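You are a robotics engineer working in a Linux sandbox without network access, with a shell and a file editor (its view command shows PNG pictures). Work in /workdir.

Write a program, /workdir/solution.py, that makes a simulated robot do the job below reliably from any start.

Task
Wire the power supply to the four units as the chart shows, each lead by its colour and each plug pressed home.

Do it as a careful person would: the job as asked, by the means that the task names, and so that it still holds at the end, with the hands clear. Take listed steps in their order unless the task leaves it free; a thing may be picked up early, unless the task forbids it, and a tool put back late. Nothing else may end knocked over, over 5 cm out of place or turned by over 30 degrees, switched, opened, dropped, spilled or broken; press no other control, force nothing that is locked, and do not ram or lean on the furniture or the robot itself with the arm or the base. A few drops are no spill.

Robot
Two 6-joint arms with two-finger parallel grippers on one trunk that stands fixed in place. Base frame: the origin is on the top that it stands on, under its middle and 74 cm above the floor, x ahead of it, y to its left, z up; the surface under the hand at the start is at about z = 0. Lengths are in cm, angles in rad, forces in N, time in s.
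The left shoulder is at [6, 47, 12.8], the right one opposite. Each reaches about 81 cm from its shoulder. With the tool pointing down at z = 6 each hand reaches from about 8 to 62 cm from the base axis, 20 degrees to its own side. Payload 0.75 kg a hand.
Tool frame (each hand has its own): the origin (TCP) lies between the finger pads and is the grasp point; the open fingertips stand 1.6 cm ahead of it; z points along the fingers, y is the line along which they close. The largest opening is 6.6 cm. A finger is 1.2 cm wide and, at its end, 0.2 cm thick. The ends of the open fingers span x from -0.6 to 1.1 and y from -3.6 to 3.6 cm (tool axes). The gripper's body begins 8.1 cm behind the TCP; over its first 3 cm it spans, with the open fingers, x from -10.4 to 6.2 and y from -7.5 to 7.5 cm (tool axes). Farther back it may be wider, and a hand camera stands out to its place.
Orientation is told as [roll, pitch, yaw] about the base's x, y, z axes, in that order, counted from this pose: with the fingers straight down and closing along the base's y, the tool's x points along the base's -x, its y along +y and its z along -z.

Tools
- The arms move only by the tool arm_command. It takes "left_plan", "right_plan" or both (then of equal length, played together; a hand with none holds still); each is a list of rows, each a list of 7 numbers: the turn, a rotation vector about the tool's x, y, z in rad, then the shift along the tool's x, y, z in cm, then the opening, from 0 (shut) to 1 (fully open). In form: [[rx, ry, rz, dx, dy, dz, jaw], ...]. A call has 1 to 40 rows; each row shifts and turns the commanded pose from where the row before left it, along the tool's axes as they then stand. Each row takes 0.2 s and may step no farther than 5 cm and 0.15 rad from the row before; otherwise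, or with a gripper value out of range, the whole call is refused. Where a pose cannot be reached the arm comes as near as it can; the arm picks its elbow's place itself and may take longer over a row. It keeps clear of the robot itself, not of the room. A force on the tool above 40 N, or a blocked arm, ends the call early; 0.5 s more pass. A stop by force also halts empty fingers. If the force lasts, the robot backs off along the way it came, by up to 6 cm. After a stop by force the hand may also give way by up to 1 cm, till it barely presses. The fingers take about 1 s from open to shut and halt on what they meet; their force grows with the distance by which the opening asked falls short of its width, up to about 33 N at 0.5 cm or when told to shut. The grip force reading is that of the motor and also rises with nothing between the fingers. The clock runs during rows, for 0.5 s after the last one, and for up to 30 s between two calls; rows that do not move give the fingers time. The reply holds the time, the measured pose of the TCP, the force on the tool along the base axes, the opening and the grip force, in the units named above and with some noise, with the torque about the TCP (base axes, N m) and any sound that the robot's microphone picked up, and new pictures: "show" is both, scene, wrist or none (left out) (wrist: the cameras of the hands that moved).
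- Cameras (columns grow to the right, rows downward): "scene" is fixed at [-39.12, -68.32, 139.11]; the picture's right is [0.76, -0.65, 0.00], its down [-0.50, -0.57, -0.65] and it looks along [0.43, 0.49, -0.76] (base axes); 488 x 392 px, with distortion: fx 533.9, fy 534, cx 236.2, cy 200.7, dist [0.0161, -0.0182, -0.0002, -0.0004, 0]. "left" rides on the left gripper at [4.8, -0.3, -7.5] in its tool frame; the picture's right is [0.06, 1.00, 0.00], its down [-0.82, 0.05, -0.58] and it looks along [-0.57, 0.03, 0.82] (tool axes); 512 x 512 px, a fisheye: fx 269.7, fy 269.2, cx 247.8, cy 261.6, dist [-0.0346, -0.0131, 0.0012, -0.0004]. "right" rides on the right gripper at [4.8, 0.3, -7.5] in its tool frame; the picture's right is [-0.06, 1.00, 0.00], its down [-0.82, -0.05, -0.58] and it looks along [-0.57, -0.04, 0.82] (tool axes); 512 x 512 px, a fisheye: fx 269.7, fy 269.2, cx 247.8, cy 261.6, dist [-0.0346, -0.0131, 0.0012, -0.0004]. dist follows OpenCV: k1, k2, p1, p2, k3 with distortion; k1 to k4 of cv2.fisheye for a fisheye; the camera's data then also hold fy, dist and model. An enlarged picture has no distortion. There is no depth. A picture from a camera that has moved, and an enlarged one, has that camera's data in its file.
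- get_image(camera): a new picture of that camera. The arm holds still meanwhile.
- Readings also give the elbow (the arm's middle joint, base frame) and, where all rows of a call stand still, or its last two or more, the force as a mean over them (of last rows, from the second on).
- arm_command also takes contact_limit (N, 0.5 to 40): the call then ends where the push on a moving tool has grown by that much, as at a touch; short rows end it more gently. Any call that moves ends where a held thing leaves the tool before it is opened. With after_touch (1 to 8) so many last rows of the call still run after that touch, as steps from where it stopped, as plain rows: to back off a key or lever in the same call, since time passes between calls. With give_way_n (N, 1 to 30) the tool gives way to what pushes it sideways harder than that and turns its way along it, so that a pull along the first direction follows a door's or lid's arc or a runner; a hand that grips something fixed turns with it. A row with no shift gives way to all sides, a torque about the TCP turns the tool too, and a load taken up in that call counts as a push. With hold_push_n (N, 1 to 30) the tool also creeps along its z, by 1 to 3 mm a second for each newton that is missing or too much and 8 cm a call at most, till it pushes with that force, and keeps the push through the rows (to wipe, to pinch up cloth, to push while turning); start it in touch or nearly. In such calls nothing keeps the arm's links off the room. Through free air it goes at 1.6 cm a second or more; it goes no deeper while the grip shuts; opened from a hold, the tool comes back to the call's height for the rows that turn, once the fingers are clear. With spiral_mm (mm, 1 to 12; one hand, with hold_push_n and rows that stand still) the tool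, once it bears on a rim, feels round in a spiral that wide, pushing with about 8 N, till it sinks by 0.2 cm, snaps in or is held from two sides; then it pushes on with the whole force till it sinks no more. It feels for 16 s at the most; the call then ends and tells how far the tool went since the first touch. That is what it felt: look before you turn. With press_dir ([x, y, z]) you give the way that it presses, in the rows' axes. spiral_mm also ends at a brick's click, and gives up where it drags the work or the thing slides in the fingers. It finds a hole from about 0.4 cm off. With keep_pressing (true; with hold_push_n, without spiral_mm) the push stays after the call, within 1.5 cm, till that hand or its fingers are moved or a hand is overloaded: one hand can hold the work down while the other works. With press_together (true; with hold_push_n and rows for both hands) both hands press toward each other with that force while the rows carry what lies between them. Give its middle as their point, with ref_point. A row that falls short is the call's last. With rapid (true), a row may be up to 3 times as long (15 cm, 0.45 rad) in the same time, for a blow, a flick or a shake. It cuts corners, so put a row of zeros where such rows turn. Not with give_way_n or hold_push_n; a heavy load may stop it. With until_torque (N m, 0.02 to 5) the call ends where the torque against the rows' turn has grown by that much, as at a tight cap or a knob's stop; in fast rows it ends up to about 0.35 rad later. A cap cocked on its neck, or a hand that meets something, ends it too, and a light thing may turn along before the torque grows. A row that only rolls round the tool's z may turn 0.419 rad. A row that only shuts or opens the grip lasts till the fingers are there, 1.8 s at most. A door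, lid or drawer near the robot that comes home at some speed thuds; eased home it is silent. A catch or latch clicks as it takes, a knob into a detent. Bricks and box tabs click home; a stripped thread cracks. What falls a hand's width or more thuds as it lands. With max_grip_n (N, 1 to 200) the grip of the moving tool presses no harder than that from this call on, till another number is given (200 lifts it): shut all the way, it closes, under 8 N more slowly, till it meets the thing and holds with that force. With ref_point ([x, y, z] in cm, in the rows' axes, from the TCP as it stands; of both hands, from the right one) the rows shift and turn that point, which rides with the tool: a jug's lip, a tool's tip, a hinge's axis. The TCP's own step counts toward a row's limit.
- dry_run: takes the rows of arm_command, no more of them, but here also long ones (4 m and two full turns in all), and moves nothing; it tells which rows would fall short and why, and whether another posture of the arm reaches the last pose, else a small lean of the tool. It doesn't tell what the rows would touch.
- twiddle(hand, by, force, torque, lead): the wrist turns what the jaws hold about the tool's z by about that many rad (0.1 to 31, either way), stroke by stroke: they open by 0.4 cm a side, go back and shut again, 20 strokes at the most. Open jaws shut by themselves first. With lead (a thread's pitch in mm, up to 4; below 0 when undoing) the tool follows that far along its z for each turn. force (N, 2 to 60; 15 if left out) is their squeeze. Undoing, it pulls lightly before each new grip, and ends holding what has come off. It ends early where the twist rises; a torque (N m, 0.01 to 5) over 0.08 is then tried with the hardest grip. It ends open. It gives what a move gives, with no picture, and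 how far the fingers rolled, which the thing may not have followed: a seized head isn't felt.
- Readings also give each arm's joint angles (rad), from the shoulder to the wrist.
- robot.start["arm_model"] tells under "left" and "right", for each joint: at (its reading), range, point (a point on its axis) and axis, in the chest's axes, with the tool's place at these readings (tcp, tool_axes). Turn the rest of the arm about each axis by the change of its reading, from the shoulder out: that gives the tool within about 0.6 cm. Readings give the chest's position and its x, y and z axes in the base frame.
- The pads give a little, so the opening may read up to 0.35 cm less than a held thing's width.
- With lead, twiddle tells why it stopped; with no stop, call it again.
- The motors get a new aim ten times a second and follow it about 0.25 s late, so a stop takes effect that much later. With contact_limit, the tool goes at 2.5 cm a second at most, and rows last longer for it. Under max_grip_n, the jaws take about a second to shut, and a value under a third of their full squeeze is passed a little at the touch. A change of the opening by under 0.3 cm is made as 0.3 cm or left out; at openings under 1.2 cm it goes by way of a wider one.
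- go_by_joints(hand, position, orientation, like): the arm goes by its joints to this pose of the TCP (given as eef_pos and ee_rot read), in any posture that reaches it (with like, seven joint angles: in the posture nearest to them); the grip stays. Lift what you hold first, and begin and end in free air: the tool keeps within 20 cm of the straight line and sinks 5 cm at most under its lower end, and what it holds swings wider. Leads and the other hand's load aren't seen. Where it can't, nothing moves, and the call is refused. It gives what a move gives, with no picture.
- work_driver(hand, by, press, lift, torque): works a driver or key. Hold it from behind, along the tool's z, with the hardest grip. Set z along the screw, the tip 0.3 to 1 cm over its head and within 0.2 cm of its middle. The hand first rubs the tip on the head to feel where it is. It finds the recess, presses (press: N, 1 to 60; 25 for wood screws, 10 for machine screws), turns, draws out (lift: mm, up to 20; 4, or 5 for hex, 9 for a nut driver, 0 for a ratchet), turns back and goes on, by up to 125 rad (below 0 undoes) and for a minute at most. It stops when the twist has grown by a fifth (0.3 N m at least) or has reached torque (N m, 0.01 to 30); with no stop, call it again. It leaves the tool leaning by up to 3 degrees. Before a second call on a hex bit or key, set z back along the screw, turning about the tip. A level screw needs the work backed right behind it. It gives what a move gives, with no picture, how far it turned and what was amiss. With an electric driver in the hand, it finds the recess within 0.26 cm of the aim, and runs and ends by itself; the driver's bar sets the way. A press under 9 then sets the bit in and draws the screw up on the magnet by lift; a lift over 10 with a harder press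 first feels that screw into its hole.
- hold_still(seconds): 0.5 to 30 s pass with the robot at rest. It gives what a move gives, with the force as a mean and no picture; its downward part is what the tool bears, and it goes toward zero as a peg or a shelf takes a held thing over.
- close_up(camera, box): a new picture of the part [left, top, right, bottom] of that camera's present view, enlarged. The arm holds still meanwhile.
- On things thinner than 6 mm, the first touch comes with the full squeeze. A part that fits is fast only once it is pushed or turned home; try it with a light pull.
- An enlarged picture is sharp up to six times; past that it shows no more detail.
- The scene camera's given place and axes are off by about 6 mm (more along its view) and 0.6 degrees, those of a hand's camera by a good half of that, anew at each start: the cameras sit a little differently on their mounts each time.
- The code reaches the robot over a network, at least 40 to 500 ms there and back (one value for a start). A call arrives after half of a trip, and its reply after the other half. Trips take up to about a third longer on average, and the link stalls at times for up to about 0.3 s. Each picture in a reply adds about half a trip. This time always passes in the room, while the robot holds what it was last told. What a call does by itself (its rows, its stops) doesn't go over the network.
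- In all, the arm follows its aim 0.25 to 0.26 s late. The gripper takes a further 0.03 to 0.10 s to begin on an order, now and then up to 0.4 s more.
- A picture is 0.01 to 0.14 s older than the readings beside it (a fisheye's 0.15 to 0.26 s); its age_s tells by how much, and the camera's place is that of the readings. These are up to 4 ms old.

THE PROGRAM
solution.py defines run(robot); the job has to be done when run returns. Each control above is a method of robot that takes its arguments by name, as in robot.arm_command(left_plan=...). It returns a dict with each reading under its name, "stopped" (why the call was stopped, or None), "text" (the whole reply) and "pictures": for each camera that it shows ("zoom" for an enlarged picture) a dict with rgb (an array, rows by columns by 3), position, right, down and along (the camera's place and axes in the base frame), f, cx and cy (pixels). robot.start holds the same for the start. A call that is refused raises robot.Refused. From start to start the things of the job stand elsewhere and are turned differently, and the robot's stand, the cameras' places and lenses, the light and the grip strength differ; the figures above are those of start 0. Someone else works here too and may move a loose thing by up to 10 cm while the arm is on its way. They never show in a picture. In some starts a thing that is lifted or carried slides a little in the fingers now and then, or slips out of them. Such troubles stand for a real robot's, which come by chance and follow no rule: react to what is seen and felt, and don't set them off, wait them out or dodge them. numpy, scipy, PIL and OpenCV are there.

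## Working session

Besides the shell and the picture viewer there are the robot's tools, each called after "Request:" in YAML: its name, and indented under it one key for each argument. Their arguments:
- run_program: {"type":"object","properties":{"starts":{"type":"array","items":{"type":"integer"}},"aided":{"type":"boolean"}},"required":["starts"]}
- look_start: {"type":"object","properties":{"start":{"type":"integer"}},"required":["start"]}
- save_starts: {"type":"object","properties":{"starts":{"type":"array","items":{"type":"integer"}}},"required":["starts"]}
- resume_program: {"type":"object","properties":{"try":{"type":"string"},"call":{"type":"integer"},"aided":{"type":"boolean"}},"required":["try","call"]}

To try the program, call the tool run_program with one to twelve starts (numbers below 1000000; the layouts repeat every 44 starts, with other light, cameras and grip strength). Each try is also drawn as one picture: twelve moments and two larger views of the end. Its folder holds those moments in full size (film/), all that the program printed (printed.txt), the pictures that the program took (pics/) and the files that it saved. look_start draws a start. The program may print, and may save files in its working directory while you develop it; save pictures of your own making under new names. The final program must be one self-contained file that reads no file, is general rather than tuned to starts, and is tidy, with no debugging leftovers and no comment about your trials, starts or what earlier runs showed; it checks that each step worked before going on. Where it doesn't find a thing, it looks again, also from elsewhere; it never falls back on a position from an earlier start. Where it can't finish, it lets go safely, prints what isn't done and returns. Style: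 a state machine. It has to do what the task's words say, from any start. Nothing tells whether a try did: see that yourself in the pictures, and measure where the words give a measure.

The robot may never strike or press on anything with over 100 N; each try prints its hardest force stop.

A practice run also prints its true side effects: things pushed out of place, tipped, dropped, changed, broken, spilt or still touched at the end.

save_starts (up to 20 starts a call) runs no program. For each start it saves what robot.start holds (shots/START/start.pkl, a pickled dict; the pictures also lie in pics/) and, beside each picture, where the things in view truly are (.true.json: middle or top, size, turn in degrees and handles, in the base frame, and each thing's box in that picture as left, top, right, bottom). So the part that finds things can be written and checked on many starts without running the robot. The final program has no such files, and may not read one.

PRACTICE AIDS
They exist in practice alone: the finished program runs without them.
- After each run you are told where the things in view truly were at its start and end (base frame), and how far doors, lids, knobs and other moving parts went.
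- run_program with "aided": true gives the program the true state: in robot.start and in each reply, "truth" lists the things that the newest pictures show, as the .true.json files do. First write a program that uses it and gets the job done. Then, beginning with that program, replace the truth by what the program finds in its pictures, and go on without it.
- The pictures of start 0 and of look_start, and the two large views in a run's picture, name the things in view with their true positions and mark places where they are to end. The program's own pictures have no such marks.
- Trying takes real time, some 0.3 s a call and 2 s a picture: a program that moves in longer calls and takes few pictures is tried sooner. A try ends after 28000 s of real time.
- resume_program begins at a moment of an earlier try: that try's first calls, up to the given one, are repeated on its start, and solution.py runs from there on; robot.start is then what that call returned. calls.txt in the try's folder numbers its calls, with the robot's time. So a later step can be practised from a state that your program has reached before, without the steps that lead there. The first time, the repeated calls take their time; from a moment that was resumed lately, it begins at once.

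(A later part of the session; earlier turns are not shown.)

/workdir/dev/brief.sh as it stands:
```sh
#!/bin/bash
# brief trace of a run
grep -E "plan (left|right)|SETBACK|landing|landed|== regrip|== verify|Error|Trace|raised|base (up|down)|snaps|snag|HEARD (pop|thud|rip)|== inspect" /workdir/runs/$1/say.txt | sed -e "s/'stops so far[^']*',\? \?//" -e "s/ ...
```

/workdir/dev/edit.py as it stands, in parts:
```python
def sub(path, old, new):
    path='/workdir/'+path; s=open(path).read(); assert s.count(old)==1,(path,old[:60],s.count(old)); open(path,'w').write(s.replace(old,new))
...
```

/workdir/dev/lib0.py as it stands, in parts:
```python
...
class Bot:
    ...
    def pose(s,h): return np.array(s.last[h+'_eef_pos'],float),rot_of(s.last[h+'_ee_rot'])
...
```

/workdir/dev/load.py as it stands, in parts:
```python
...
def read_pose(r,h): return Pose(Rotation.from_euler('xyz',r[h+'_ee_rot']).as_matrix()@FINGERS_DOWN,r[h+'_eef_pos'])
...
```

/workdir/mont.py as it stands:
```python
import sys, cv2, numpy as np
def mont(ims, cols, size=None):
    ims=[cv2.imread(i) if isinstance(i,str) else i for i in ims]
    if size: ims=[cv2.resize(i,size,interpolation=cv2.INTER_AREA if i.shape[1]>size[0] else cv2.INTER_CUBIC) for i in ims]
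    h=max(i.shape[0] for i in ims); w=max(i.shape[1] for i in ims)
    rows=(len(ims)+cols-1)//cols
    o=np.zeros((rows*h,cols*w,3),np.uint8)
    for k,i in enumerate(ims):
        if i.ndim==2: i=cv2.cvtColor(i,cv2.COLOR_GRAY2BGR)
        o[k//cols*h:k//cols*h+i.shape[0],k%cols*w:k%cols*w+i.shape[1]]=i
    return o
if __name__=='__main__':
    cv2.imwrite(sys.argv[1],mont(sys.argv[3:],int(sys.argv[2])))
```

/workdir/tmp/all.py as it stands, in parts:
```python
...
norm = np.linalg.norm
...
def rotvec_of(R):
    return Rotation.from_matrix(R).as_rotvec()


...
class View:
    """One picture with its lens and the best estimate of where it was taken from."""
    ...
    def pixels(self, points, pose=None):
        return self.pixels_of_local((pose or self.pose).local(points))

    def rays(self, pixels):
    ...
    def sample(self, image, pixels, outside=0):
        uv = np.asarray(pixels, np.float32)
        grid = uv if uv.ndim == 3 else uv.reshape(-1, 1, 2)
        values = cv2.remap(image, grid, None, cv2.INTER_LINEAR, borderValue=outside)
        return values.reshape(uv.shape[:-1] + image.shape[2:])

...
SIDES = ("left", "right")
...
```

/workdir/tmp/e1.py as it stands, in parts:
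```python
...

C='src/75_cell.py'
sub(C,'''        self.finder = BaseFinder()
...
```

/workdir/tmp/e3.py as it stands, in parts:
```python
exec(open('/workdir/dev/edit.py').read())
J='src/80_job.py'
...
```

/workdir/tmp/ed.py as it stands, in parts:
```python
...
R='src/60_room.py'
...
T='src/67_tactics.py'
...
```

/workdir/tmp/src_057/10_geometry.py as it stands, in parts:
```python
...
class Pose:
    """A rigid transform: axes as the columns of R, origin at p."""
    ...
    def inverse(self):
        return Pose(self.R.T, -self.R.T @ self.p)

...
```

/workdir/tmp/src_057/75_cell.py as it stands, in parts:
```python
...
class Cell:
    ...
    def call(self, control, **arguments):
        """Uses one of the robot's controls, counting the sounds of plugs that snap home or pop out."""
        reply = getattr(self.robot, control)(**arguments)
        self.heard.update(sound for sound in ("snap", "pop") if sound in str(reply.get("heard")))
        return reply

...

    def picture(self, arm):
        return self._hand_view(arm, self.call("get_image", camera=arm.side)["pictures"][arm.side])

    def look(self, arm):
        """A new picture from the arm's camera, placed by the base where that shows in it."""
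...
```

```bash
cd /workdir && cat > tmp/shift.py <<'EOF'
exec(open('/workdir/dev/load.py').read())
def shifts(run, limit=None):
    first,log=pickle.load(open(f'/workdir/runs/{run}/log.pkl','rb'))
    out=[]
    for i,(n,kw,r) in enumerate(log):
        if n!='close_up' or log[i-1][0]!='get_image' or log[i-1][1].get('camera')!=kw['camera']: continue
        side=kw['camera']
        un=lambda p:dict(p,rgb=cv2.imdecode(p['rgb'],1))
        pf=un(log[i-1][2]['pictures'][side]); pz=un(r['pictures']['zoom'])
        f,z=View(pf),View(pz)
        dp=z.pose.p-f.pose.p; dr=np.degrees(norm(rotvec_of(z.pose.R@f.pose.R.T)))
        z.pose=f.pose
        h,w=z.rgb.shape[:2]
        px=np.dstack(np.meshgrid(np.arange(w),np.arange(h))).astype(float)
        warped=f.sample(f.rgb,f.pixels(f.pose.p+z.rays(px)))
        g=lambda im:cv2.GaussianBlur(cv2.cvtColor(im,cv2.COLOR_RGB2GRAY).astype(np.float32),(0,0),2)
        try:
            cc,M=cv2.findTransformECC(g(warped),g(z.rgb),np.eye(2,3,dtype=np.float32),cv2.MOTION_TRANSLATION,(3,100,1e-4),None,21)
        except cv2.error: cc,M=0,np.zeros((2,3))
        j=i-2
        while log[j][0] not in('arm_command','go_by_joints','hold_still'): j-=1
        rows=log[j][1].get(side+'_plan',[])
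        last=norm(rows[-1][3:6]) if rows else 0
        cam=read_pose(log[j][2],side)
        out.append((i+1,side,len(rows),last,pf.get('age_s'),pz.get('age_s'),dp,dr,M[:,2]/z.focal[0]*57.3,cc,warped,z.rgb))
        if limit and len(out)>=limit: break
    return out
if __name__=='__main__':
    o=shifts(sys.argv[1],int(sys.argv[2]))
    for x in o[int(sys.argv[3]):]: print(x[0],x[1],'rows',x[2],f'last {x[3]:.1f} age',x[4],x[5],'dp',x[6],f'dr {x[7]:.2f}','shift deg',x[8],f'cc {x[9]:.2f}')
EOF
python tmp/shift.py 060_start147 62 30
```

```text
422 left rows 14 last 1.9 age 0.229 0.229 dp [ 0.    0.   -0.01] dr 0.00 shift deg [0.63 1.18] cc 0.93
425 left rows 21 last 2.0 age 0.234 0.244 dp [ 0.01  0.   -0.07] dr 0.10 shift deg [0.14 1.3 ] cc 0.95
432 left rows 6 last 1.8 age 0.238 0.228 dp [-0.01  0.   -0.02] dr 0.02 shift deg [0.02 1.13] cc 0.97
435 left rows 4 last 0.5 age 0.252 0.232 dp [-0.01  0.02 -0.04] dr 0.05 shift deg [0.1  0.24] cc 0.98
440 left rows 1 last 0.3 age 0.233 0.236 dp [0. 0. 0.] dr 0.00 shift deg [0.14 0.42] cc 0.98
457 left rows 9 last 0.2 age 0.227 0.237 dp [0. 0. 0.] dr 0.00 shift deg [0.1  0.13] cc 0.98
464 left rows 10 last 1.8 age 0.243 0.233 dp [ 0.   -0.01 -0.01] dr 0.03 shift deg [0.08 1.22] cc 0.96
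467 left rows 10 last 1.8 age 0.254 0.234 dp [ 0.01 -0.01 -0.02] dr 0.02 shift deg [0.07 1.38] cc 0.97
470 left rows 4 last 0.6 age 0.248 0.238 dp [0. 0. 0.] dr 0.01 shift deg [0.12 0.31] cc 0.97
475 left rows 1 last 0.3 age 0.249 0.229 dp [-0.01 -0.01  0.  ] dr 0.02 shift deg [ 0.39 -0.05] cc 0.97
490 left rows 9 last 0.2 age 0.253 0.229 dp [0. 0. 0.] dr 0.00 shift deg [0.11 0.13] cc 0.98
499 left rows 21 last 2.0 age 0.24 0.244 dp [ 0.   -0.01 -0.04] dr 0.05 shift deg [0.48 1.15] cc 0.93
502 left rows 14 last 1.9 age 0.258 0.245 dp [ 0.02  0.   -0.01] dr 0.02 shift deg [-0.04  1.29] cc 0.90
525 left rows 11 last 1.9 age 0.231 0.231 dp [-0.01  0.   -0.03] dr 0.03 shift deg [0.16 1.26] cc 0.96
528 left rows 10 last 1.8 age 0.252 0.232 dp [ 0.    0.   -0.02] dr 0.02 shift deg [-0.03  1.44] cc 0.96
531 left rows 4 last 0.6 age 0.249 0.259 dp [ 0.    0.   -0.04] dr 0.03 shift deg [-0.01  0.33] cc 0.97
536 left rows 1 last 0.5 age 0.23 0.243 dp [0. 0. 0.] dr 0.00 shift deg [0.21 0.04] cc 0.98
552 left rows 9 last 0.2 age 0.228 0.258 dp [0. 0. 0.] dr 0.01 shift deg [0.12 0.14] cc 0.98
559 left rows 10 last 1.8 age 0.24 0.253 dp [ 0.    0.   -0.01] dr 0.03 shift deg [-0.1   0.97] cc 0.96
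562 left rows 10 last 1.9 age 0.228 0.251 dp [-0.01  0.   -0.04] dr 0.02 shift deg [0.1  0.37] cc 0.99
565 left rows 10 last 1.9 age 0.259 0.249 dp [-0.01  0.   -0.03] dr 0.02 shift deg [-0.08  1.52] cc 0.99
588 left rows 8 last 2.0 age 0.241 0.231 dp [-0.01 -0.01 -0.01] dr 0.03 shift deg [0.   1.29] cc 0.98
591 left rows 4 last 0.6 age 0.231 0.234 dp [-0.01  0.01 -0.02] dr 0.02 shift deg [ 0.11 -0.07] cc 0.99
596 left rows 1 last 0.4 age 0.235 0.229 dp [ 0.   -0.02 -0.02] dr 0.06 shift deg [ 0.11 -0.04] cc 0.99
611 left rows 7 last 0.2 age 0.229 0.253 dp [0. 0. 0.] dr 0.00 shift deg [0.12 0.11] cc 0.99
616 left rows 4 last 0.7 age 0.247 0.25 dp [0.   0.01 0.  ] dr 0.01 shift deg [0.14 0.04] cc 0.99
619 left rows 13 last 1.9 age 0.245 0.245 dp [-0.01  0.   -0.02] dr 0.03 shift deg [-0.06  1.35] cc 0.98
642 left rows 16 last 1.9 age 0.235 0.235 dp [0.   0.01 0.  ] dr 0.02 shift deg [-0.01  1.4 ] cc 0.98
645 left rows 4 last 0.6 age 0.255 0.245 dp [-0.01  0.01 -0.02] dr 0.03 shift deg [0.11 0.16] cc 0.99
650 left rows 1 last 0.4 age 0.233 0.259 dp [ 0.01 -0.01 -0.04] dr 0.06 shift deg [ 0.21 -0.1 ] cc 0.99
660 left rows 9 last 1.8 age 0.259 0.249 dp [ 0.    0.   -0.02] dr 0.03 shift deg [0.15 1.94] cc 0.94
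663 left rows 8 last 1.8 age 0.24 0.23 dp [ 0.01  0.01 -0.01] dr 0.03 shift deg [0.3  1.17] cc 0.96
```

```bash
cd /workdir && cat > tmp/shift2.py <<'EOF'
exec(open('/workdir/dev/load.py').read())
for run in sorted(glob.glob('/workdir/runs/060_*')):
    first,log=pickle.load(open(f'{run}/log.pkl','rb'))
    def cam(p): return Pose(Rotation.from_matrix(np.column_stack([p["right"], p["down"], p["along"]])).as_matrix(),p['position'])
    mounts={s:read_pose(first,s).inverse()@cam(first['pictures'][s]) for s in SIDES}
    D=[];T=[]
    for i,(n,kw,r) in enumerate(log):
        if n=='get_image' and kw['camera'] in SIDES and log[i-1][0]=='arm_command':
            s=kw['camera']; rows=log[i-1][1].get(s+'_plan')
            if not rows: continue
            tool=cam(r['pictures'][s])@mounts[s].inverse()
            D.append((norm(rows[-1][3:6]),norm(tool.p-read_pose(log[i-1][2],s).p),r['pictures'][s]['age_s']))
        if n=='arm_command' and log[i-1][0]=='arm_command':
            rows=kw.get('left_plan') or kw.get('right_plan')
            if len(rows)==1: T.append(r['t']-log[i-1][2]['t']-0.7)
    D=np.array(D); L=D[:,0]>1.2
    print(run[-8:],len(log),'pics',len(D),f't {log[-1][2].get("t")} trip {np.percentile(T,20):.2f} age {D[:,2].mean():.2f} moved after reply: long {np.median(D[L,1]):.2f}/{D[L,1].max():.2f} short {np.median(D[~L,1]):.2f}/{D[~L,1].max():.2f}')
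EOF
python tmp/shift2.py; sed -n 1,25p src/10_geometry.py; tail -qn1 runs/060_*/say.txt | sed 's/snaps.*wall/wall/'
```

```text
start133 571 pics 136 t 881.2 trip 0.16 age 0.22 moved after reply: long 0.05/0.14 short 0.04/0.12
start135 543 pics 121 t 816.2 trip 0.10 age 0.19 moved after reply: long 0.06/0.15 short 0.05/0.14
start136 642 pics 126 t 872.2 trip 0.10 age 0.20 moved after reply: long 0.05/0.12 short 0.04/0.14
start137 626 pics 149 t 1008.8 trip 0.30 age 0.19 moved after reply: long 0.05/0.17 short 0.04/0.11
start138 621 pics 134 t 892.5 trip 0.10 age 0.22 moved after reply: long 0.04/0.15 short 0.04/0.14
start141 538 pics 129 t 850.5 trip 0.30 age 0.18 moved after reply: long 0.05/0.11 short 0.05/0.14
start144 550 pics 123 t 910.4 trip 0.20 age 0.22 moved after reply: long 0.07/0.16 short 0.05/0.18
start145 496 pics 113 t 925.7 trip 0.40 age 0.21 moved after reply: long 0.07/0.15 short 0.04/0.18
start146 650 pics 144 t 990.3 trip 0.20 age 0.19 moved after reply: long 0.06/0.16 short 0.04/0.12
start147 1699 pics 302 t 2030.3 trip 0.00 age 0.23 moved after reply: long 0.03/0.09 short 0.03/0.08
start153 611 pics 118 t 835.0 trip 0.10 age 0.21 moved after reply: long 0.05/0.09 short 0.04/0.11
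start154 429 pics 99 t 635.7 trip 0.10 age 0.19 moved after reply: long 0.06/0.09 short 0.05/0.11
"""Wires the power supply to the four units as the chart shows. Lengths are in cm, angles in rad."""
import copy
import itertools
from collections import Counter, namedtuple
from contextlib import suppress
from enum import Enum, auto

import cv2
import numpy as np
from PIL import Image, ImageDraw, ImageFont
from scipy import ndimage
from scipy.linalg import block_diag
from scipy.optimize import least_squares
from scipy.spatial.distance import cdist
from scipy.spatial.transform import Rotation

# ---------------------------------------------------------------- geometry

UP = np.array([0.0, 0.0, 1.0])
FINGERS_DOWN = np.diag([-1.0, 1.0, -1.0])
rad = np.radians
norm = np.linalg.norm


def unit(v):
[571] wall 2074
[543] wall 1910
[642] wall 2125
[626] wall 2301
[621] wall 2200
[538] wall 2012
[550] wall 2086
[496] wall 2040
[650] wall 2302
[1699] wall 5151
[611] wall 2166
[429] wall 1463
```

```bash
cd /workdir && python - <<'EOF'
exec(open('dev/edit.py').read())
sub('src/75_cell.py', '''    def picture(self, arm):
        return self._hand_view''', '''    def picture(self, arm):
        """Pictures are a little older than the readings, so the arm first comes to rest."""
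        self.reply = self.call("hold_still", seconds=0.5)
        return self._hand_view''')
EOF
./build.sh "STOP['seated']=2"
```

```text
(no output)
```

Request:
run_program:
  starts: [147,145]
  aided: true

```text
start 147: the program ran to its end; ended at 242 s after 177 calls; force stops 0; side effects: none; picture: runs/061_start147/film.png
truly, at the start (base frame, cm): red lead middle [37.4, -15.4, 0.3]; red plug middle [31.6, -8.4, 0.7], turned 53.0 degrees; red plug middle [29.0, -11.8, 0.7], turned 53.0 degrees; blue lead middle [46.5, 44.8, 0.3]; blue plug middle [37.4, 43.8, 0.7], turned 110.0 degrees; blue plug middle [38.8, 39.9, 0.7], turned 110.0 degrees; yellow lead middle [41.3, 29.2, 0.3]; yellow plug middle [32.9, 32.7, 0.7], turned 81.0 degrees; yellow plug middle [32.2, 28.6, 0.7], turned 81.0 degrees; green lead middle [27.4, -15.7, 0.3]; green plug middle [18.6, -12.8, 0.7], turned 90.0 degrees; green plug middle [18.6, -16.9, 0.7], turned 90.0 degrees; machine base middle [34.9, 10.4, 2.3], turned -95.0 degrees; wiring chart middle [59.6, 0.1, 13.3], turned -95.0 degrees; new temperature probe middle [29.7, -34.8, 2.8], turned -95.0 degrees; probe holder middle [29.7, -34.8, 1.2], turned -95.0 degrees
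truly, at the end (base frame, cm): red lead middle [37.4, -15.4, 0.3]; red plug middle [31.6, -8.4, 0.7], turned 53.0 degrees; red plug middle [29.0, -11.8, 0.7], turned 53.0 degrees; blue lead middle [46.5, 44.8, 0.3]; blue plug middle [37.4, 43.8, 0.7], turned 110.0 degrees; blue plug middle [38.8, 39.9, 0.7], turned 110.0 degrees; yellow lead middle [32.3, 4.9, 13.0]; yellow plug middle [29.9, 0.9, 6.0], turned -51.0 degrees; yellow plug middle [39.8, 6.7, 6.0], turned 14.0 degrees; green lead middle [27.4, -15.7, 0.3]; green plug middle [18.6, -12.8, 0.7], turned 90.0 degrees; green plug middle [18.6, -16.9, 0.7], turned 90.0 degrees; machine base middle [34.9, 10.4, 2.3], turned -95.0 degrees; wiring chart middle [59.6, 0.1, 13.3], turned -95.0 degrees; head cover middle [26.1, -54.8, 6.7], turned -95.0 degrees; new temperature probe middle [29.7, -34.8, 2.8], turned -95.0 degrees

start 145: the program ran to its end; ended at 861 s after 474 calls; force stops 0; side effects: none; picture: runs/061_start145/film.png
truly, at the start (base frame, cm): red lead middle [41.5, -7.6, 0.3]; red plug middle [32.6, -9.6, 0.7], turned 116.0 degrees; red plug middle [34.4, -13.4, 0.7], turned 116.0 degrees; blue lead middle [51.9, 36.5, 0.3]; blue plug middle [42.8, 36.2, 0.7], turned 106.0 degrees; blue plug middle [43.9, 32.1, 0.7], turned 106.0 degrees; yellow lead middle [37.9, 25.7, 0.3]; yellow plug middle [32.3, 33.0, 0.7], turned 51.0 degrees; yellow plug middle [29.7, 29.7, 0.7], turned 51.0 degrees; green lead middle [38.5, -26.4, 0.3]; green plug middle [30.8, -21.4, 0.7], turned 70.0 degrees; green plug middle [29.3, -25.3, 0.7], turned 70.0 degrees; machine base middle [38.7, 7.4, 2.3], turned -96.0 degrees; wiring chart middle [62.5, -1.1, 13.3], turned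 -100.0 degrees; new temperature probe middle [32.4, -37.6, 2.8], turned -96.0 degrees; probe holder middle [32.4, -37.6, 1.2], turned -96.0 degrees
truly, at the end (base frame, cm): red lead middle [43.5, -6.9, 0.3]; red plug middle [34.8, -8.6, 0.7], turned 116.0 degrees; red plug middle [35.3, -10.6, 0.7], turned 101.0 degrees; blue lead middle [51.9, 36.5, 0.3]; blue plug middle [43.9, 32.1, 0.7], turned 106.0 degrees; yellow lead middle [39.4, -0.7, 13.9]; yellow plug middle [34.9, -2.9, 6.0], turned -42.0 degrees; yellow plug middle [44.5, 3.3, 6.0], turned 36.0 degrees; green lead middle [38.5, -26.4, 0.3]; green plug middle [30.8, -21.4, 0.7], turned 70.0 degrees; green plug middle [29.3, -25.3, 0.7], turned 70.0 degrees; machine base middle [39.5, 6.8, 2.3], turned -92.0 degrees; wiring chart middle [62.5, -1.1, 13.3], turned -100.0 degrees; new temperature probe middle [32.4, -37.6, 2.8], turned -96.0 degrees; head cover middle [28.3, -57.5, 6.7], turned -96.0 degrees; probe holder middle [32.4, -37.6, 1.2], turned -96.0 degrees
PICK: the red plug keeps moving away
RAISE_BASE: the left arm was stopped
RAISE_BASE: the left arm was stopped
CHECK_CORD: the red cord is caught behind a foot of the base
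CHECK_CORD: the red cord is caught behind a foot of the base
CHECK_CORD: the red cord is caught behind a foot of the base
CHECK_CORD: the red cord is caught behind a foot of the base
CHECK_CORD: the red cord is caught behind a foot of the base
CHECK_CORD: the red cord is caught behind a foot of the base
CHECK_CORD: the red cord is caught behind a foot of the base
```

```bash
cd /workdir; dev/brief.sh 061_start145 230 | head -40; echo; dev/brief.sh 060_start145 200 | head -12
```

```text
[86] plan right -70 cost 11.7 red [ 34.33 -13.69 0.58] (array([ 18.96, -17.92, 0.64]), -175) LIFT left [ 9.9 -2.44 4.94]
[123] !! SETBACK pick the red plug keeps moving away []
[141] plan right 105 cost 10.8 red [ 34.17 -13.44 0.72] (array([ 19. , -17.91, 0.64]), -150) LIFT left [ 9.9 -2.44 4.94]
[188] !! SETBACK raise_base the left arm was stopped ['stopped in row 2 (left hand): the held thing left the tool; the commanded pose is now the measured one']
[195] base down [([39.2, 7.0, 2.3], -94.0, 0)] TRUE [33.8, -8.5, 0.7] y115 t92 [34.3, -12.6, 0.7] y110 t90
[211] plan right 70 cost 10.9 red [ 34.25 -12.93 0.64] (array([ 21. , -22.69, 0.64]), -160) LIFT left [ 9.9 -2.74 4.77]
[255] !! SETBACK raise_base the left arm was stopped ['stopped in row 2 (left hand): the held thing left the tool; the commanded pose is now the measured one']
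[262] base down [([39.5, 6.8, 2.3], -92.0, 0)] TRUE [34.8, -8.6, 0.7] y116 t92 [35.3, -10.6, 0.7] y101 t90
[278] !! SETBACK check_cord the red cord is caught behind a foot of the base []
[293] !! SETBACK check_cord the red cord is caught behind a foot of the base []
[308] !! SETBACK check_cord the red cord is caught behind a foot of the base []
[323] !! SETBACK check_cord the red cord is caught behind a foot of the base []
[338] !! SETBACK check_cord the red cord is caught behind a foot of the base []
[353] !! SETBACK check_cord the red cord is caught behind a foot of the base []
[368] !! SETBACK check_cord the red cord is caught behind a foot of the base []
[375] plan left 58 cost 7.6 yellow [32.54 32.57 0.58] HEATER 
[400] landing [18.87 -9.15 0.64] cs -120 bearing -160
[401] landed TRUE [34.6, -2.8, 8.8] y-42 t6 [17.3, -8.0, 1.2] y86 t63
[430] plan left 52 cost 6.4 yellow [17.29 -8.24 1.2 ] C 
[474] wall 957

[57] plan right 105 cost 10.0 red [ 34.33 -13.77 0.66] (array([ 18.98, -17.98, 0.64]), -150) LIFT left [ 9.9 -2.44 4.94]
[95] raised [ 0.36 -0.52 1.22] [1.3, -3.7, -25.3] 5.6
[96] base up [([39.0, 7.3, 2.8], -95.0, 2)] TRUE [33.5, -8.4, 0.7] y116 t90 [33.6, -13.9, 3.0] y117 t92
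[108] base down [([38.8, 7.3, 2.3], -96.0, 0)] TRUE [20.3, -6.7, 0.7] y69 t90 [19.5, -17.9, 0.7] y109 t90
[112] plan right 52 cost 5.1 red [ 19.24 -18. 0.95] LAMP 
[126] landing [18.28 9.94 0.64] cs 120 bearing 160
[127] landed TRUE [19.2, 9.5, 1.7] y110 t48 [34.3, 4.7, 10.4] y-150 t2
[150] plan left 52 cost 2.7 red [19.45 9.49 1.26] A 
[190] plan left 90 cost 14.9 yellow [32.55 32.58 0.59] (array([14.31, 17.88, 0.64]), 135) 
[211] plan right 52 cost 9.6 yellow [14.47 18.18 0.65] HEATER 
[229] landing [18.88 5.98 0.64] cs 110 bearing 150
[230] landed TRUE [33.5, -1.7, 10.5] y-171 t13 [16.1, 10.6, 1.1] y47 t65
```

View /workdir/runs/061_start145/film.png

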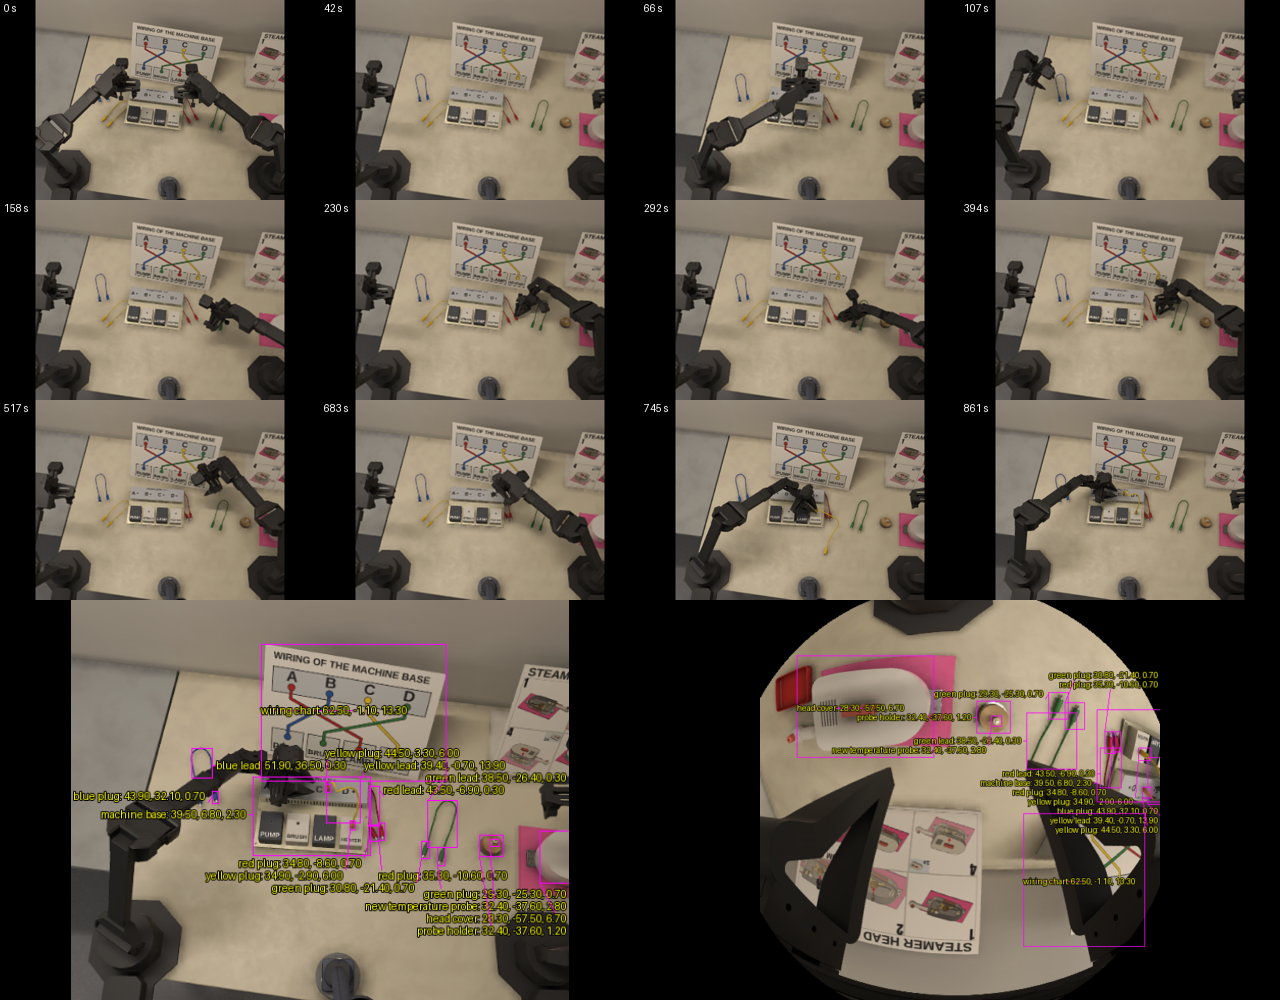

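```bash
cd /workdir && cat > tmp/lifts.py <<'EOF'
exec(open('/workdir/dev/load.py').read())
def show(run,a,b,s='left'):
    first,log=pickle.load(open(f'/workdir/runs/{run}/log.pkl','rb'))
    print(run)
    for i in range(a,b+1):
        n,kw,r=log[i-1]
        if 't' not in r or s+'_eef_pos' not in r: continue
        rows=kw.get(s+'_plan')
        if n=='arm_command' and not rows: continue
        print(i,n[:4],r['t'],np.array(r[s+'_eef_pos']),np.degrees(r[s+'_ee_rot']).round(1),'F',r[s+'_contact_force'],r[s+'_opening'],r[s+'_gripper_force'],len(rows or []),r.get('heard',''),(r['stopped'] or '')[-40:])
if __name__=='__main__':
    show('060_start145',78,95); show('061_start145',168,190); show('061_start145',236,256)
EOF
python tmp/lifts.py; dev/span.sh 061_start145 86 124 200; sed -n 1,255p src/67_tactics.py | sed -n 130,255p
```

```text
060_start145
79 arm_ 170.0 [35.16 -1.93 12.33] [ -2.6  22.6 173.2] F [-6.2, 16.4, -1.9] 6.2 0.0 25  
81 arm_ 172.4 [35.17 -2.54  8.7 ] [ -1.8  22.9 172.9] F [0.5, -0.5, 4.2] 6.2 0.1 4  
83 arm_ 174.4 [35.02 -2.47  7.1 ] [ -1.8  22.7 172.7] F [0.0, -1.3, 3.3] 6.2 0.0 2  
84 arm_ 175.5 [34.98 -2.43  6.76] [ -1.8  22.6 172.5] F [0.3, -2.5, 4.1] 6.2 0.0 1  
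85 arm_ 176.6 [35.03 -2.4   5.93] [ -1.8  22.5 172.3] F [0.5, -2.4, 4.3] 6.2 0.1 1  
86 arm_ 177.7 [35.03 -2.41  5.46] [ -1.9  22.6 172.3] F [-2.0, 3.5, 3.7] 6.19 0.0 1  
87 arm_ 179.5 [35.05 -2.36  5.36] [ -2.1  22.6 172.3] F [0.0, -0.8, 5.7] 5.59 33.4 1  
88 arm_ 182.0 [35.06 -2.36  5.38] [ -2.1  22.6 172.3] F [-8.9, 21.8, -17.3] 5.59 32.6 8  
89 arm_ 183.3 [35.06 -2.36  5.39] [ -2.1  22.6 172.4] F [0.6, -2.3, -17.5] 5.59 32.9 2  
90 arm_ 184.7 [35.1  -2.36  5.63] [ -2.2  22.6 172.7] F [-7.3, 14.9, -22.0] 5.6 32.9 2  
91 arm_ 185.8 [35.12 -2.35  5.74] [ -2.2  22.5 172.8] F [-6.5, 10.3, -22.2] 5.6 33.1 1  
92 arm_ 187.0 [35.15 -2.3   5.92] [ -2.3  22.4 172.9] F [-4.8, 7.2, -24.9] 5.62 33.2 1  
93 arm_ 188.2 [35.16 -2.29  5.97] [ -2.4  22.4 172.9] F [-2.6, 4.4, -25.4] 5.62 33.1 1  
94 arm_ 189.5 [35.24 -2.36  5.99] [ -2.   22.5 173.2] F [4.6, -14.5, -22.7] 5.6 33.0 2  
95 arm_ 191.2 [35.63 -2.49  6.41] [ -1.1  22.9 174.4] F [1.3, -3.7, -25.3] 5.6 33.1 4  
061_start145
169 arm_ 312.6 [35.13 -2.15 12.33] [ -2.4  22.6 173.3] F [-6.9, 16.2, -2.6] 6.2 0.2 25  
170 hold 314.1 [35.16 -2.21 12.32] [ -2.4  22.6 173.3] F [-7.5, 16.9, -3.2] 6.2 0.1 0  
172 arm_ 316.6 [35.14 -2.4   8.87] [ -1.9  22.7 173. ] F [0.2, -1.0, 4.3] 6.2 0.1 4  
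173 hold 318.0 [35.14 -2.4   8.86] [ -1.9  22.7 172.9] F [1.8, -2.5, 4.6] 6.2 0.0 0  
175 arm_ 320.1 [35.09 -2.41  7.14] [ -2.   22.8 172.4] F [0.6, -0.9, 4.7] 6.2 0.0 2  
176 arm_ 321.3 [35.04 -2.25  6.6 ] [ -2.2  22.4 172.4] F [-3.5, 9.5, 0.8] 6.2 0.0 1  
177 arm_ 322.5 [35.11 -2.32  6.13] [ -2.3  22.5 172.3] F [0.5, -1.4, 4.5] 6.2 0.1 1  
178 arm_ 323.6 [35.09 -2.34  5.57] [ -2.2  22.6 172.4] F [1.1, -1.5, 5.7] 6.2 0.1 1  
179 arm_ 325.5 [35.07 -2.4   5.51] [ -2.2  22.9 172.4] F [3.6, -9.0, 9.9] 5.59 33.0 1  
180 arm_ 328.0 [35.09 -2.4   5.51] [ -2.2  23.  172.4] F [-7.0, 16.1, -13.3] 5.59 32.9 8  
181 arm_ 329.2 [35.09 -2.4   5.5 ] [ -2.2  23.  172.4] F [-2.2, 2.9, -15.5] 5.59 33.3 2  
182 arm_ 330.6 [35.38 -2.47  5.98] [ -1.6  23.3 173.6] F [-7.5, 17.2, -21.3] 5.6 32.9 2  
183 arm_ 331.6 [35.38 -2.47  5.99] [ -1.6  23.3 173.6] F [-0.7, -0.8, -22.0] 5.59 33.3 1  
184 arm_ 333.0 [35.39 -2.47  6.02] [ -1.6  23.3 173.6] F [-3.8, 7.4, -24.3] 5.59 32.9 2  
185 arm_ 334.1 [35.43 -2.43  6.12] [ -1.6  23.3 173.7] F [2.5, -9.2, -23.1] 5.59 33.2 1  
186 arm_ 335.4 [35.51 -2.51  6.14] [ -1.3  23.4 174. ] F [-1.3, 0.7, -26.4] 5.59 33.1 2  
187 arm_ 336.8 [35.68 -2.57  6.22] [ -0.7  23.6 174.6] F [2.0, -8.6, -26.9] 5.59 32.9 2  
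188 arm_ 339.0 [36.13 -4.25 11.53] [  4.6  28.2 174.6] F [3.6, -9.0, 3.5] 0.0 26.1 2  e commanded pose is now the measured one
061_start145
237 arm_ 424.3 [35.26 -2.99 12.17] [ -2.6  42.6 174.1] F [0.2, -1.9, 4.5] 6.15 0.1 29  
238 hold 425.7 [35.27 -3.   12.16] [ -2.6  42.7 174.1] F [-0.8, -1.3, 4.2] 6.15 0.0 0  
240 arm_ 428.1 [35.61 -3.24  8.5 ] [ -1.1  42.5 175.1] F [0.0, -1.6, 4.1] 6.15 0.1 4  
241 hold 429.5 [35.61 -3.25  8.5 ] [ -1.1  42.5 175.1] F [0.5, -1.7, 4.5] 6.15 0.0 0  
243 arm_ 431.3 [35.56 -3.2   7.37] [ -1.3  42.5 174.5] F [-0.4, -0.9, 5.6] 6.15 0.1 1  
244 arm_ 432.4 [35.73 -3.2   6.92] [ -1.5  43.  174.5] F [0.0, 0.4, 3.3] 6.15 0.1 1  
245 arm_ 433.6 [35.63 -3.33  6.18] [ -1.   42.9 174.4] F [1.2, -0.9, 3.9] 6.15 0.0 1  
246 arm_ 434.7 [35.55 -3.37  5.92] [ -1.5  43.3 174. ] F [-3.1, 8.6, 5.2] 6.14 0.0 1  
247 arm_ 436.5 [35.53 -3.37  5.78] [ -1.3  43.3 174.4] F [-2.6, 7.2, 4.5] 5.58 33.1 1  
248 arm_ 439.0 [35.54 -3.37  5.77] [ -1.2  43.1 174.5] F [-4.8, 18.3, -15.0] 5.58 32.7 8  
249 arm_ 440.8 [35.56 -3.34  5.9 ] [ -1.5  43.1 174.5] F [-6.4, 16.2, -17.9] 5.59 33.0 4  
250 arm_ 442.5 [35.57 -3.33  6.1 ] [ -1.6  43.2 174.7] F [-5.2, 8.9, -20.9] 5.59 33.1 4  
251 arm_ 443.6 [35.59 -3.33  6.15] [ -1.6  43.2 174.8] F [-3.8, 5.4, -22.0] 5.59 33.2 1  
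252 arm_ 445.0 [35.86 -3.37  6.52] [ -0.9  43.5 175.9] F [-1.4, -2.7, -21.9] 5.59 33.3 2  
253 arm_ 446.2 [36.  -3.5  6.6] [  0.1  43.7 176.7] F [0.7, -7.3, -23.2] 5.58 33.1 1  
254 arm_ 447.5 [36.01 -3.5   6.63] [  0.1  43.7 176.7] F [-1.9, -1.2, -26.1] 5.58 33.0 2  
255 arm_ 449.5 [37.74 -3.92 11.15] [   4.9   47.3 -179.9] F [1.2, -4.2, 0.2] 0.0 24.8 2  e commanded pose is now the measured one
[86] look right marks 12 tool [ 35.29 -15.9 13.88] resid [-0. -0. -0.]
[86] note red ['[ 34.33 -13.69 0.58] ax[-0.9 -0.43 0.02] s0.98', '[32.51 -9.91 0.59] ax[-0.9 -0.44 0.01] s0.97'] 2 TRUE [32.6, -9.6, 0.7] y116 t90 [34.4, -13.4, 0.7] y116 t90
[86] note blue ['[43.03 35.81 0.7 ] ax[-0.97 -0.26 0.02] s0.97', '[44.14 31.76 0.69] ax[-0.97 -0.26 0.02] s0.97'] 0 TRUE [42.8, 36.2, 0.7] y106 t90 [43.9, 32.1, 0.7] y106 t90
[86] note yellow ['[29.9 29.46 0.78] ax[-0.76 0.65 0.04] s0.97', '[32.51 32.69 0.74] ax[-0.77 0.64 0.04] s0.96'] 2 TRUE [32.3, 33.0, 0.7] y51 t90 [29.7, 29.7, 0.7] y51 t90
[86] note green ['[ 29.24 -25.66 0.87] ax[-0.93 0.35 0.03] s0.97', '[ 30.59 -21.69 0.83] ax[-0.94 0.35 0.01] s0.97'] 2 TRUE [30.8, -21.4, 0.7] y70 t90 [29.3, -25.3, 0.7] y70 t90
[86] traced 3333333333310000000000033333 under 12 foot 1.0
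[86] plan right -70 cost 11.7 red [ 34.33 -13.69 0.58] (array([ 18.96, -17.92, 0.64]), -175) LIFT left [ 9.9 -2.44 4.94]
[86] == pick red t=182 wall=186
[89] loose [ 34.36 -13.79 0.64] ax[-0.9 -0.43 0.01] s0.97 inhand [-0.05 0.23 8.54] F 1.4 TRUE [32.6, -9.6, 0.7] y116 t90 [34.4, -13.4, 0.7] y116 t90
[92] loose [ 34.35 -13.77 0.64] ax[-0.91 -0.42 -0. ] s0.97 inhand [-0.48 0.05 5.03] F 2.5 TRUE [32.6, -9.6, 0.7] y116 t90 [34.4, -13.4, 0.7] y116 t90
[98] loose [ 34.37 -13.8 0.64] ax[-0.9 -0.43 -0. ] s0.97 inhand [-0.14 -0.25 2.41] F 6.3 TRUE [32.6, -9.6, 0.7] y116 t90 [34.4, -13.4, 0.7] y116 t90
[101] loose [ 34.18 -13.46 0.64] ax[-0.9 -0.43 0.02] s0.97 inhand [0.12 0.45 2.22] F -0.1 TRUE [32.6, -9.6, 0.7] y116 t90 [34.2, -13.1, 0.6] y116 t90
[104] loose [ 34.18 -13.6 0.64] ax[-0.92 -0.38 -0.04] s0.97 inhand [-0.24 0.15 3.2 ] F 2.5 TRUE [32.6, -9.6, 0.7] y116 t90 [34.3, -13.2, 0.7] y116 t90
[109] loose [ 34.21 -13.55 0.64] ax[-0.91 -0.42 -0.01] s0.97 inhand [-0.44 -0.31 2.47] F 4.8 TRUE [32.6, -9.6, 0.7] y116 t90 [34.3, -13.2, 0.7] y116 t90
[113] loose [ 34.23 -13.57 0.64] ax[-0.91 -0.42 -0. ] s0.96 inhand [-0. 0.07 1.99] F 5.9 TRUE [32.6, -9.6, 0.7] y116 t90 [34.3, -13.2, 0.7] y116 t90
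[117] loose [ 34.25 -13.57 0.64] ax[-0.91 -0.42 -0.01] s0.96 inhand [0. 0.08 1.97] F 10.8 TRUE [32.6, -9.6, 0.7] y116 t90 [34.3, -13.2, 0.7] y116 t90
[121] loose [ 34.19 -13.54 0.64] ax[-0.91 -0.42 -0. ] s0.97 inhand [-0.01 0.07 2.01] F 16.5 TRUE [32.6, -9.6, 0.7] y116 t90 [34.3, -13.2, 0.7] y116 t90
[122] relax [] [ 35.38 -14.42 2.05] [3. 0.8 1.2]
[123] !! SETBACK pick the red plug keeps moving away []
[123] == recover red t=236 wall=240
[124] relax [] [ 35.94 -14.86 2.41] [ 5.4 1.9 -0.5]
        stages.insert(0, (stages[0][0], stages[0][1] * [1, 1, 0] + HANG_HEIGHT * UP))
        totals = costs[k] + landing_costs + DESCENTS[way, 2] * (1 + skews) + 0.5 * skews ** 2 + winding_cost(skews)
        likely = np.argsort(totals + 0.15 * sum(planner.strain(*stage) for stage in stages))[:30]
        cords = self.cleared.cords()
        totals = totals[likely] + 0.15 * sum(planner.cost(axes[likely], at[likely], cords=cords, room=1.5)
                                             for axes, at in stages)
        return sorted((Delivery(total, Pose(R[k[n]], p[k[n]]), [Pose(axes[n], at[n]) for axes, at in stages],
                                Plug(places[n] + BODY_RADIUS * UP, level(bearings[n])))
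                       for n, total in zip(likely, totals) if np.isfinite(total)), key=by_cost)

    def _grasps(self, plugs, angles):
        for side, plug in itertools.product(SIDES, plugs):
            for grasp in Planner(self.room, self.kinematics[side]).grasps(plug, angles):
                yield side, plug, grasp

    def direct_plans(self):
        """Plans for seating a plug straight away, which takes a deep grasp."""
        plans = []
        for side, plug, grasp in self._grasps(self.room.loose[self.colour], SEATING_ANGLES):
            held = plug.moved(grasp.pose.inverse())
            for number in self.open if bite(held) > 0.48 else ():
                plans += [Plan(grasp.cost + awkwardness(grasp.angle) + delivery.cost, side, plug, grasp, number)
                          for delivery in self.deliveries(side, grasp.pose, held, number)[:1]]
        return plans

    # ------------------------------------------------------------ to another spot on the table

    def _spots(self, plug):
        """Places and headings within the cord's easy reach, and the costs of laying the plug down so and of going on.

        A cord that runs round a foot is drawn out till it is too short for that. One that arches from a seated twin
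        swings the plug into line, however it was laid, and may draw it back from a spot every time."""
        if plug in self.spots:
            return self.spots[plug]
        end = (self.room.twin(self.colour, plug) or plug).at(RELIEF_END)
        reaches = [12.0, 15.0, 18.0, 20.0] if self.foot is None else [18.0, 21.0, 24.0]
        bearings, reach = (values.ravel() for values in np.meshgrid(np.arange(24) * np.pi / 12, reaches))
        places, skews = end * [1, 1, 0] + reach[:, None] * level(bearings), rad([-75, -50, -25, 0, 25, 50, 75])
        costs = self._crowding(places) + 0.15 * np.abs(reach - 18) \
            + sum(4 * (norm(places - tried, axis=1) < 7) for tried in self.room.tried_spots)
        free = np.isfinite(costs)
        places, headings = np.repeat(places[free], len(skews), axis=0), (bearings[free, None] + skews).ravel()
        moved, turned = norm(places - plug.centre, axis=1), angle_between(level(headings), plug.axis)
        costs = (costs[free, None] + 0.5 * np.abs(skews)).ravel() + 0.04 * moved + 0.3 * turned
        if self.foot is not None:
            detour = norm(end - self.foot) + norm(places + RELIEF_END * level(headings) - self.foot, axis=1)
            spare = np.clip(CORD_LENGTH + 2 - detour, 0, None)
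            sequel = np.where(spare < 4, 1.5 * spare, np.inf)
        else:
            sequel = self._readiness(self.cleared, places, headings)
        if len(self.open) == 1:
            sequel = np.repeat(sequel.reshape(-1, len(skews)) @ [0, 0.12, 0.23, 0.3, 0.23, 0.12, 0], len(skews))
        sequel[moved < 6 if len(self.open) == 1 else (moved < 4) & (turned < 0.7)] = np.inf
        toll = RELAY_COST * (2 * len(self.room.tried_spots) + (3 if len(self.open) == 1 else 0.3))
        self.spots[plug] = places, headings, costs, sequel + toll
        return self.spots[plug]

    def resting_place(self, side, plug, angle, overhang=0.0, pivoting=False):
        """The cost of the best spot for a plug that is grasped at that angle, so far behind it, and the plug there."""
        places, headings, costs, sequel = self._spots(plug)
        planner = Planner(self.cleared, self.kinematics[side])
        if pivoting:
            sequel = self._onward_costs(self.cleared, side, places, headings, PIVOT_ANGLE) + RELAY_COST \
                + planner.lying_costs(places, headings, LOWEST_ANGLE)
        costs = costs + sequel + planner.lying_costs(places - overhang * level(headings), headings, angle)
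        for number in set(self.sockets) - set(self.open):
            costs[norm((places - self.room.socket(number))[:, :2], axis=1) > TETHER + 1.5 - 0.33 * overhang] = np.inf
        if not np.isfinite(costs).any():
            return np.inf, None
        k = np.argmin(costs)
        return costs[k], Plug(places[k] + BODY_RADIUS * UP, level(headings[k]))

    def pivoting_plans(self):
        """Plans for a second plug that is turned in the fingers, against the table, and then seated."""
        plans, plugs = [], self.room.loose[self.colour] if len(self.open) == 1 else []
        for side, plug, grasp in self._grasps(plugs, CARRYING_ANGLES[CARRYING_ANGLES > SEATING_ANGLES[-1]]):
            cost, spot = self.resting_place(side, plug, grasp.angle, pivoting=True)
            plans += [] if spot is None else [Plan(grasp.cost + cost, side, plug, grasp, self.open[0], spot)]
        return plans

    def relay_plans(self):
        plans = []
        for side, plug, grasp in self._grasps(self.room.loose[self.colour], CARRYING_ANGLES):
            cost, spot = self.resting_place(side, plug, grasp.angle)
            plans += [] if spot is None else [Plan(grasp.cost + cost, side, plug, grasp, spot=spot)]
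        return plans

    def tugging_plans(self, plug, run, usable):
        """Plans for moving the plug by its cord, which runs so from it and may be taken at the usable points."""
        plans = []
        for k in np.flatnonzero(usable[1:12]) + 1:
            piece, overhang = Plug(run[k], run[k - 1] - run[k + 1]), k - RELIEF_END
            for side, _, grasp in self._grasps([piece], CARRYING_ANGLES[1:]):
                cost, spot = self.resting_place(side, plug, grasp.angle, overhang)
                if spot is not None:
                    plans.append(Plan(grasp.cost + cost + 0.4 * k, side, plug, grasp, spot=spot, overhang=overhang))
        return plans

    # ------------------------------------------------------------ out from behind a foot

    def _lifts(self):
        """Holds on a unit that tilt the foot off the table: a front foot about the rear ones, a rear foot sideways."""
        base = self.room.calibration.base()
        x, y, _ = base.local(self.foot)
        column = np.sign(x) * COLUMNS[-1]
        place, hinge, height = ([-column, -7.9], [x, -y, 0], 1.8) if y < 0 else ([column, -2.1], [-x, y, 0], 1.2)
        lever = np.array([x, y, 0]) - hinge
        R = turn(np.cross(lever, UP) * height / (lever @ lever))
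        tilt = Pose(R, hinge - R @ hinge)
        for side, yaw, pitch in itertools.product(SIDES, rad([90, -90]), rad([-40, -20, 0, 20, 40])):
            R = tool_axes(yaw, pitch)
            grip = Pose(R, np.r_[place, TOP - UNIT_GRIP_DEPTH / 2] - (FINGERTIP - UNIT_GRIP_DEPTH / 2) * R[:, 2])
            poses = stacked([(base @ grip).shifted(height * UP) for height in (2.5, APPROACH)])
            cost = Planner(self.room, self.kinematics[side]).cost(*poses, UNIT_OPENING, self.room.cords()).sum()
            if np.isfinite(cost):
                yield Lift(cost + 2 * pitch ** 2, side, grip, tilt)

    def freeing_plans(self):
        """Plans in which one hand tilts the base while the other draws the lead out."""
        plans, lifts = [], sorted(self._lifts(), key=by_cost)
        for lift in itertools.chain(*([lift for lift in lifts if lift.side == side][:2] for side in SIDES)):
            room = self.room.beside(self.kinematics[lift.side], self.room.calibration.base() @ lift.grip)
            plans += [plan._replace(cost=plan.cost + lift.cost, lift=lift)
                      for plan in Tactics(room, self.colour, self.sockets, self.foot).relay_plans()
                      if plan.side != lift.side]
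        return plans
```

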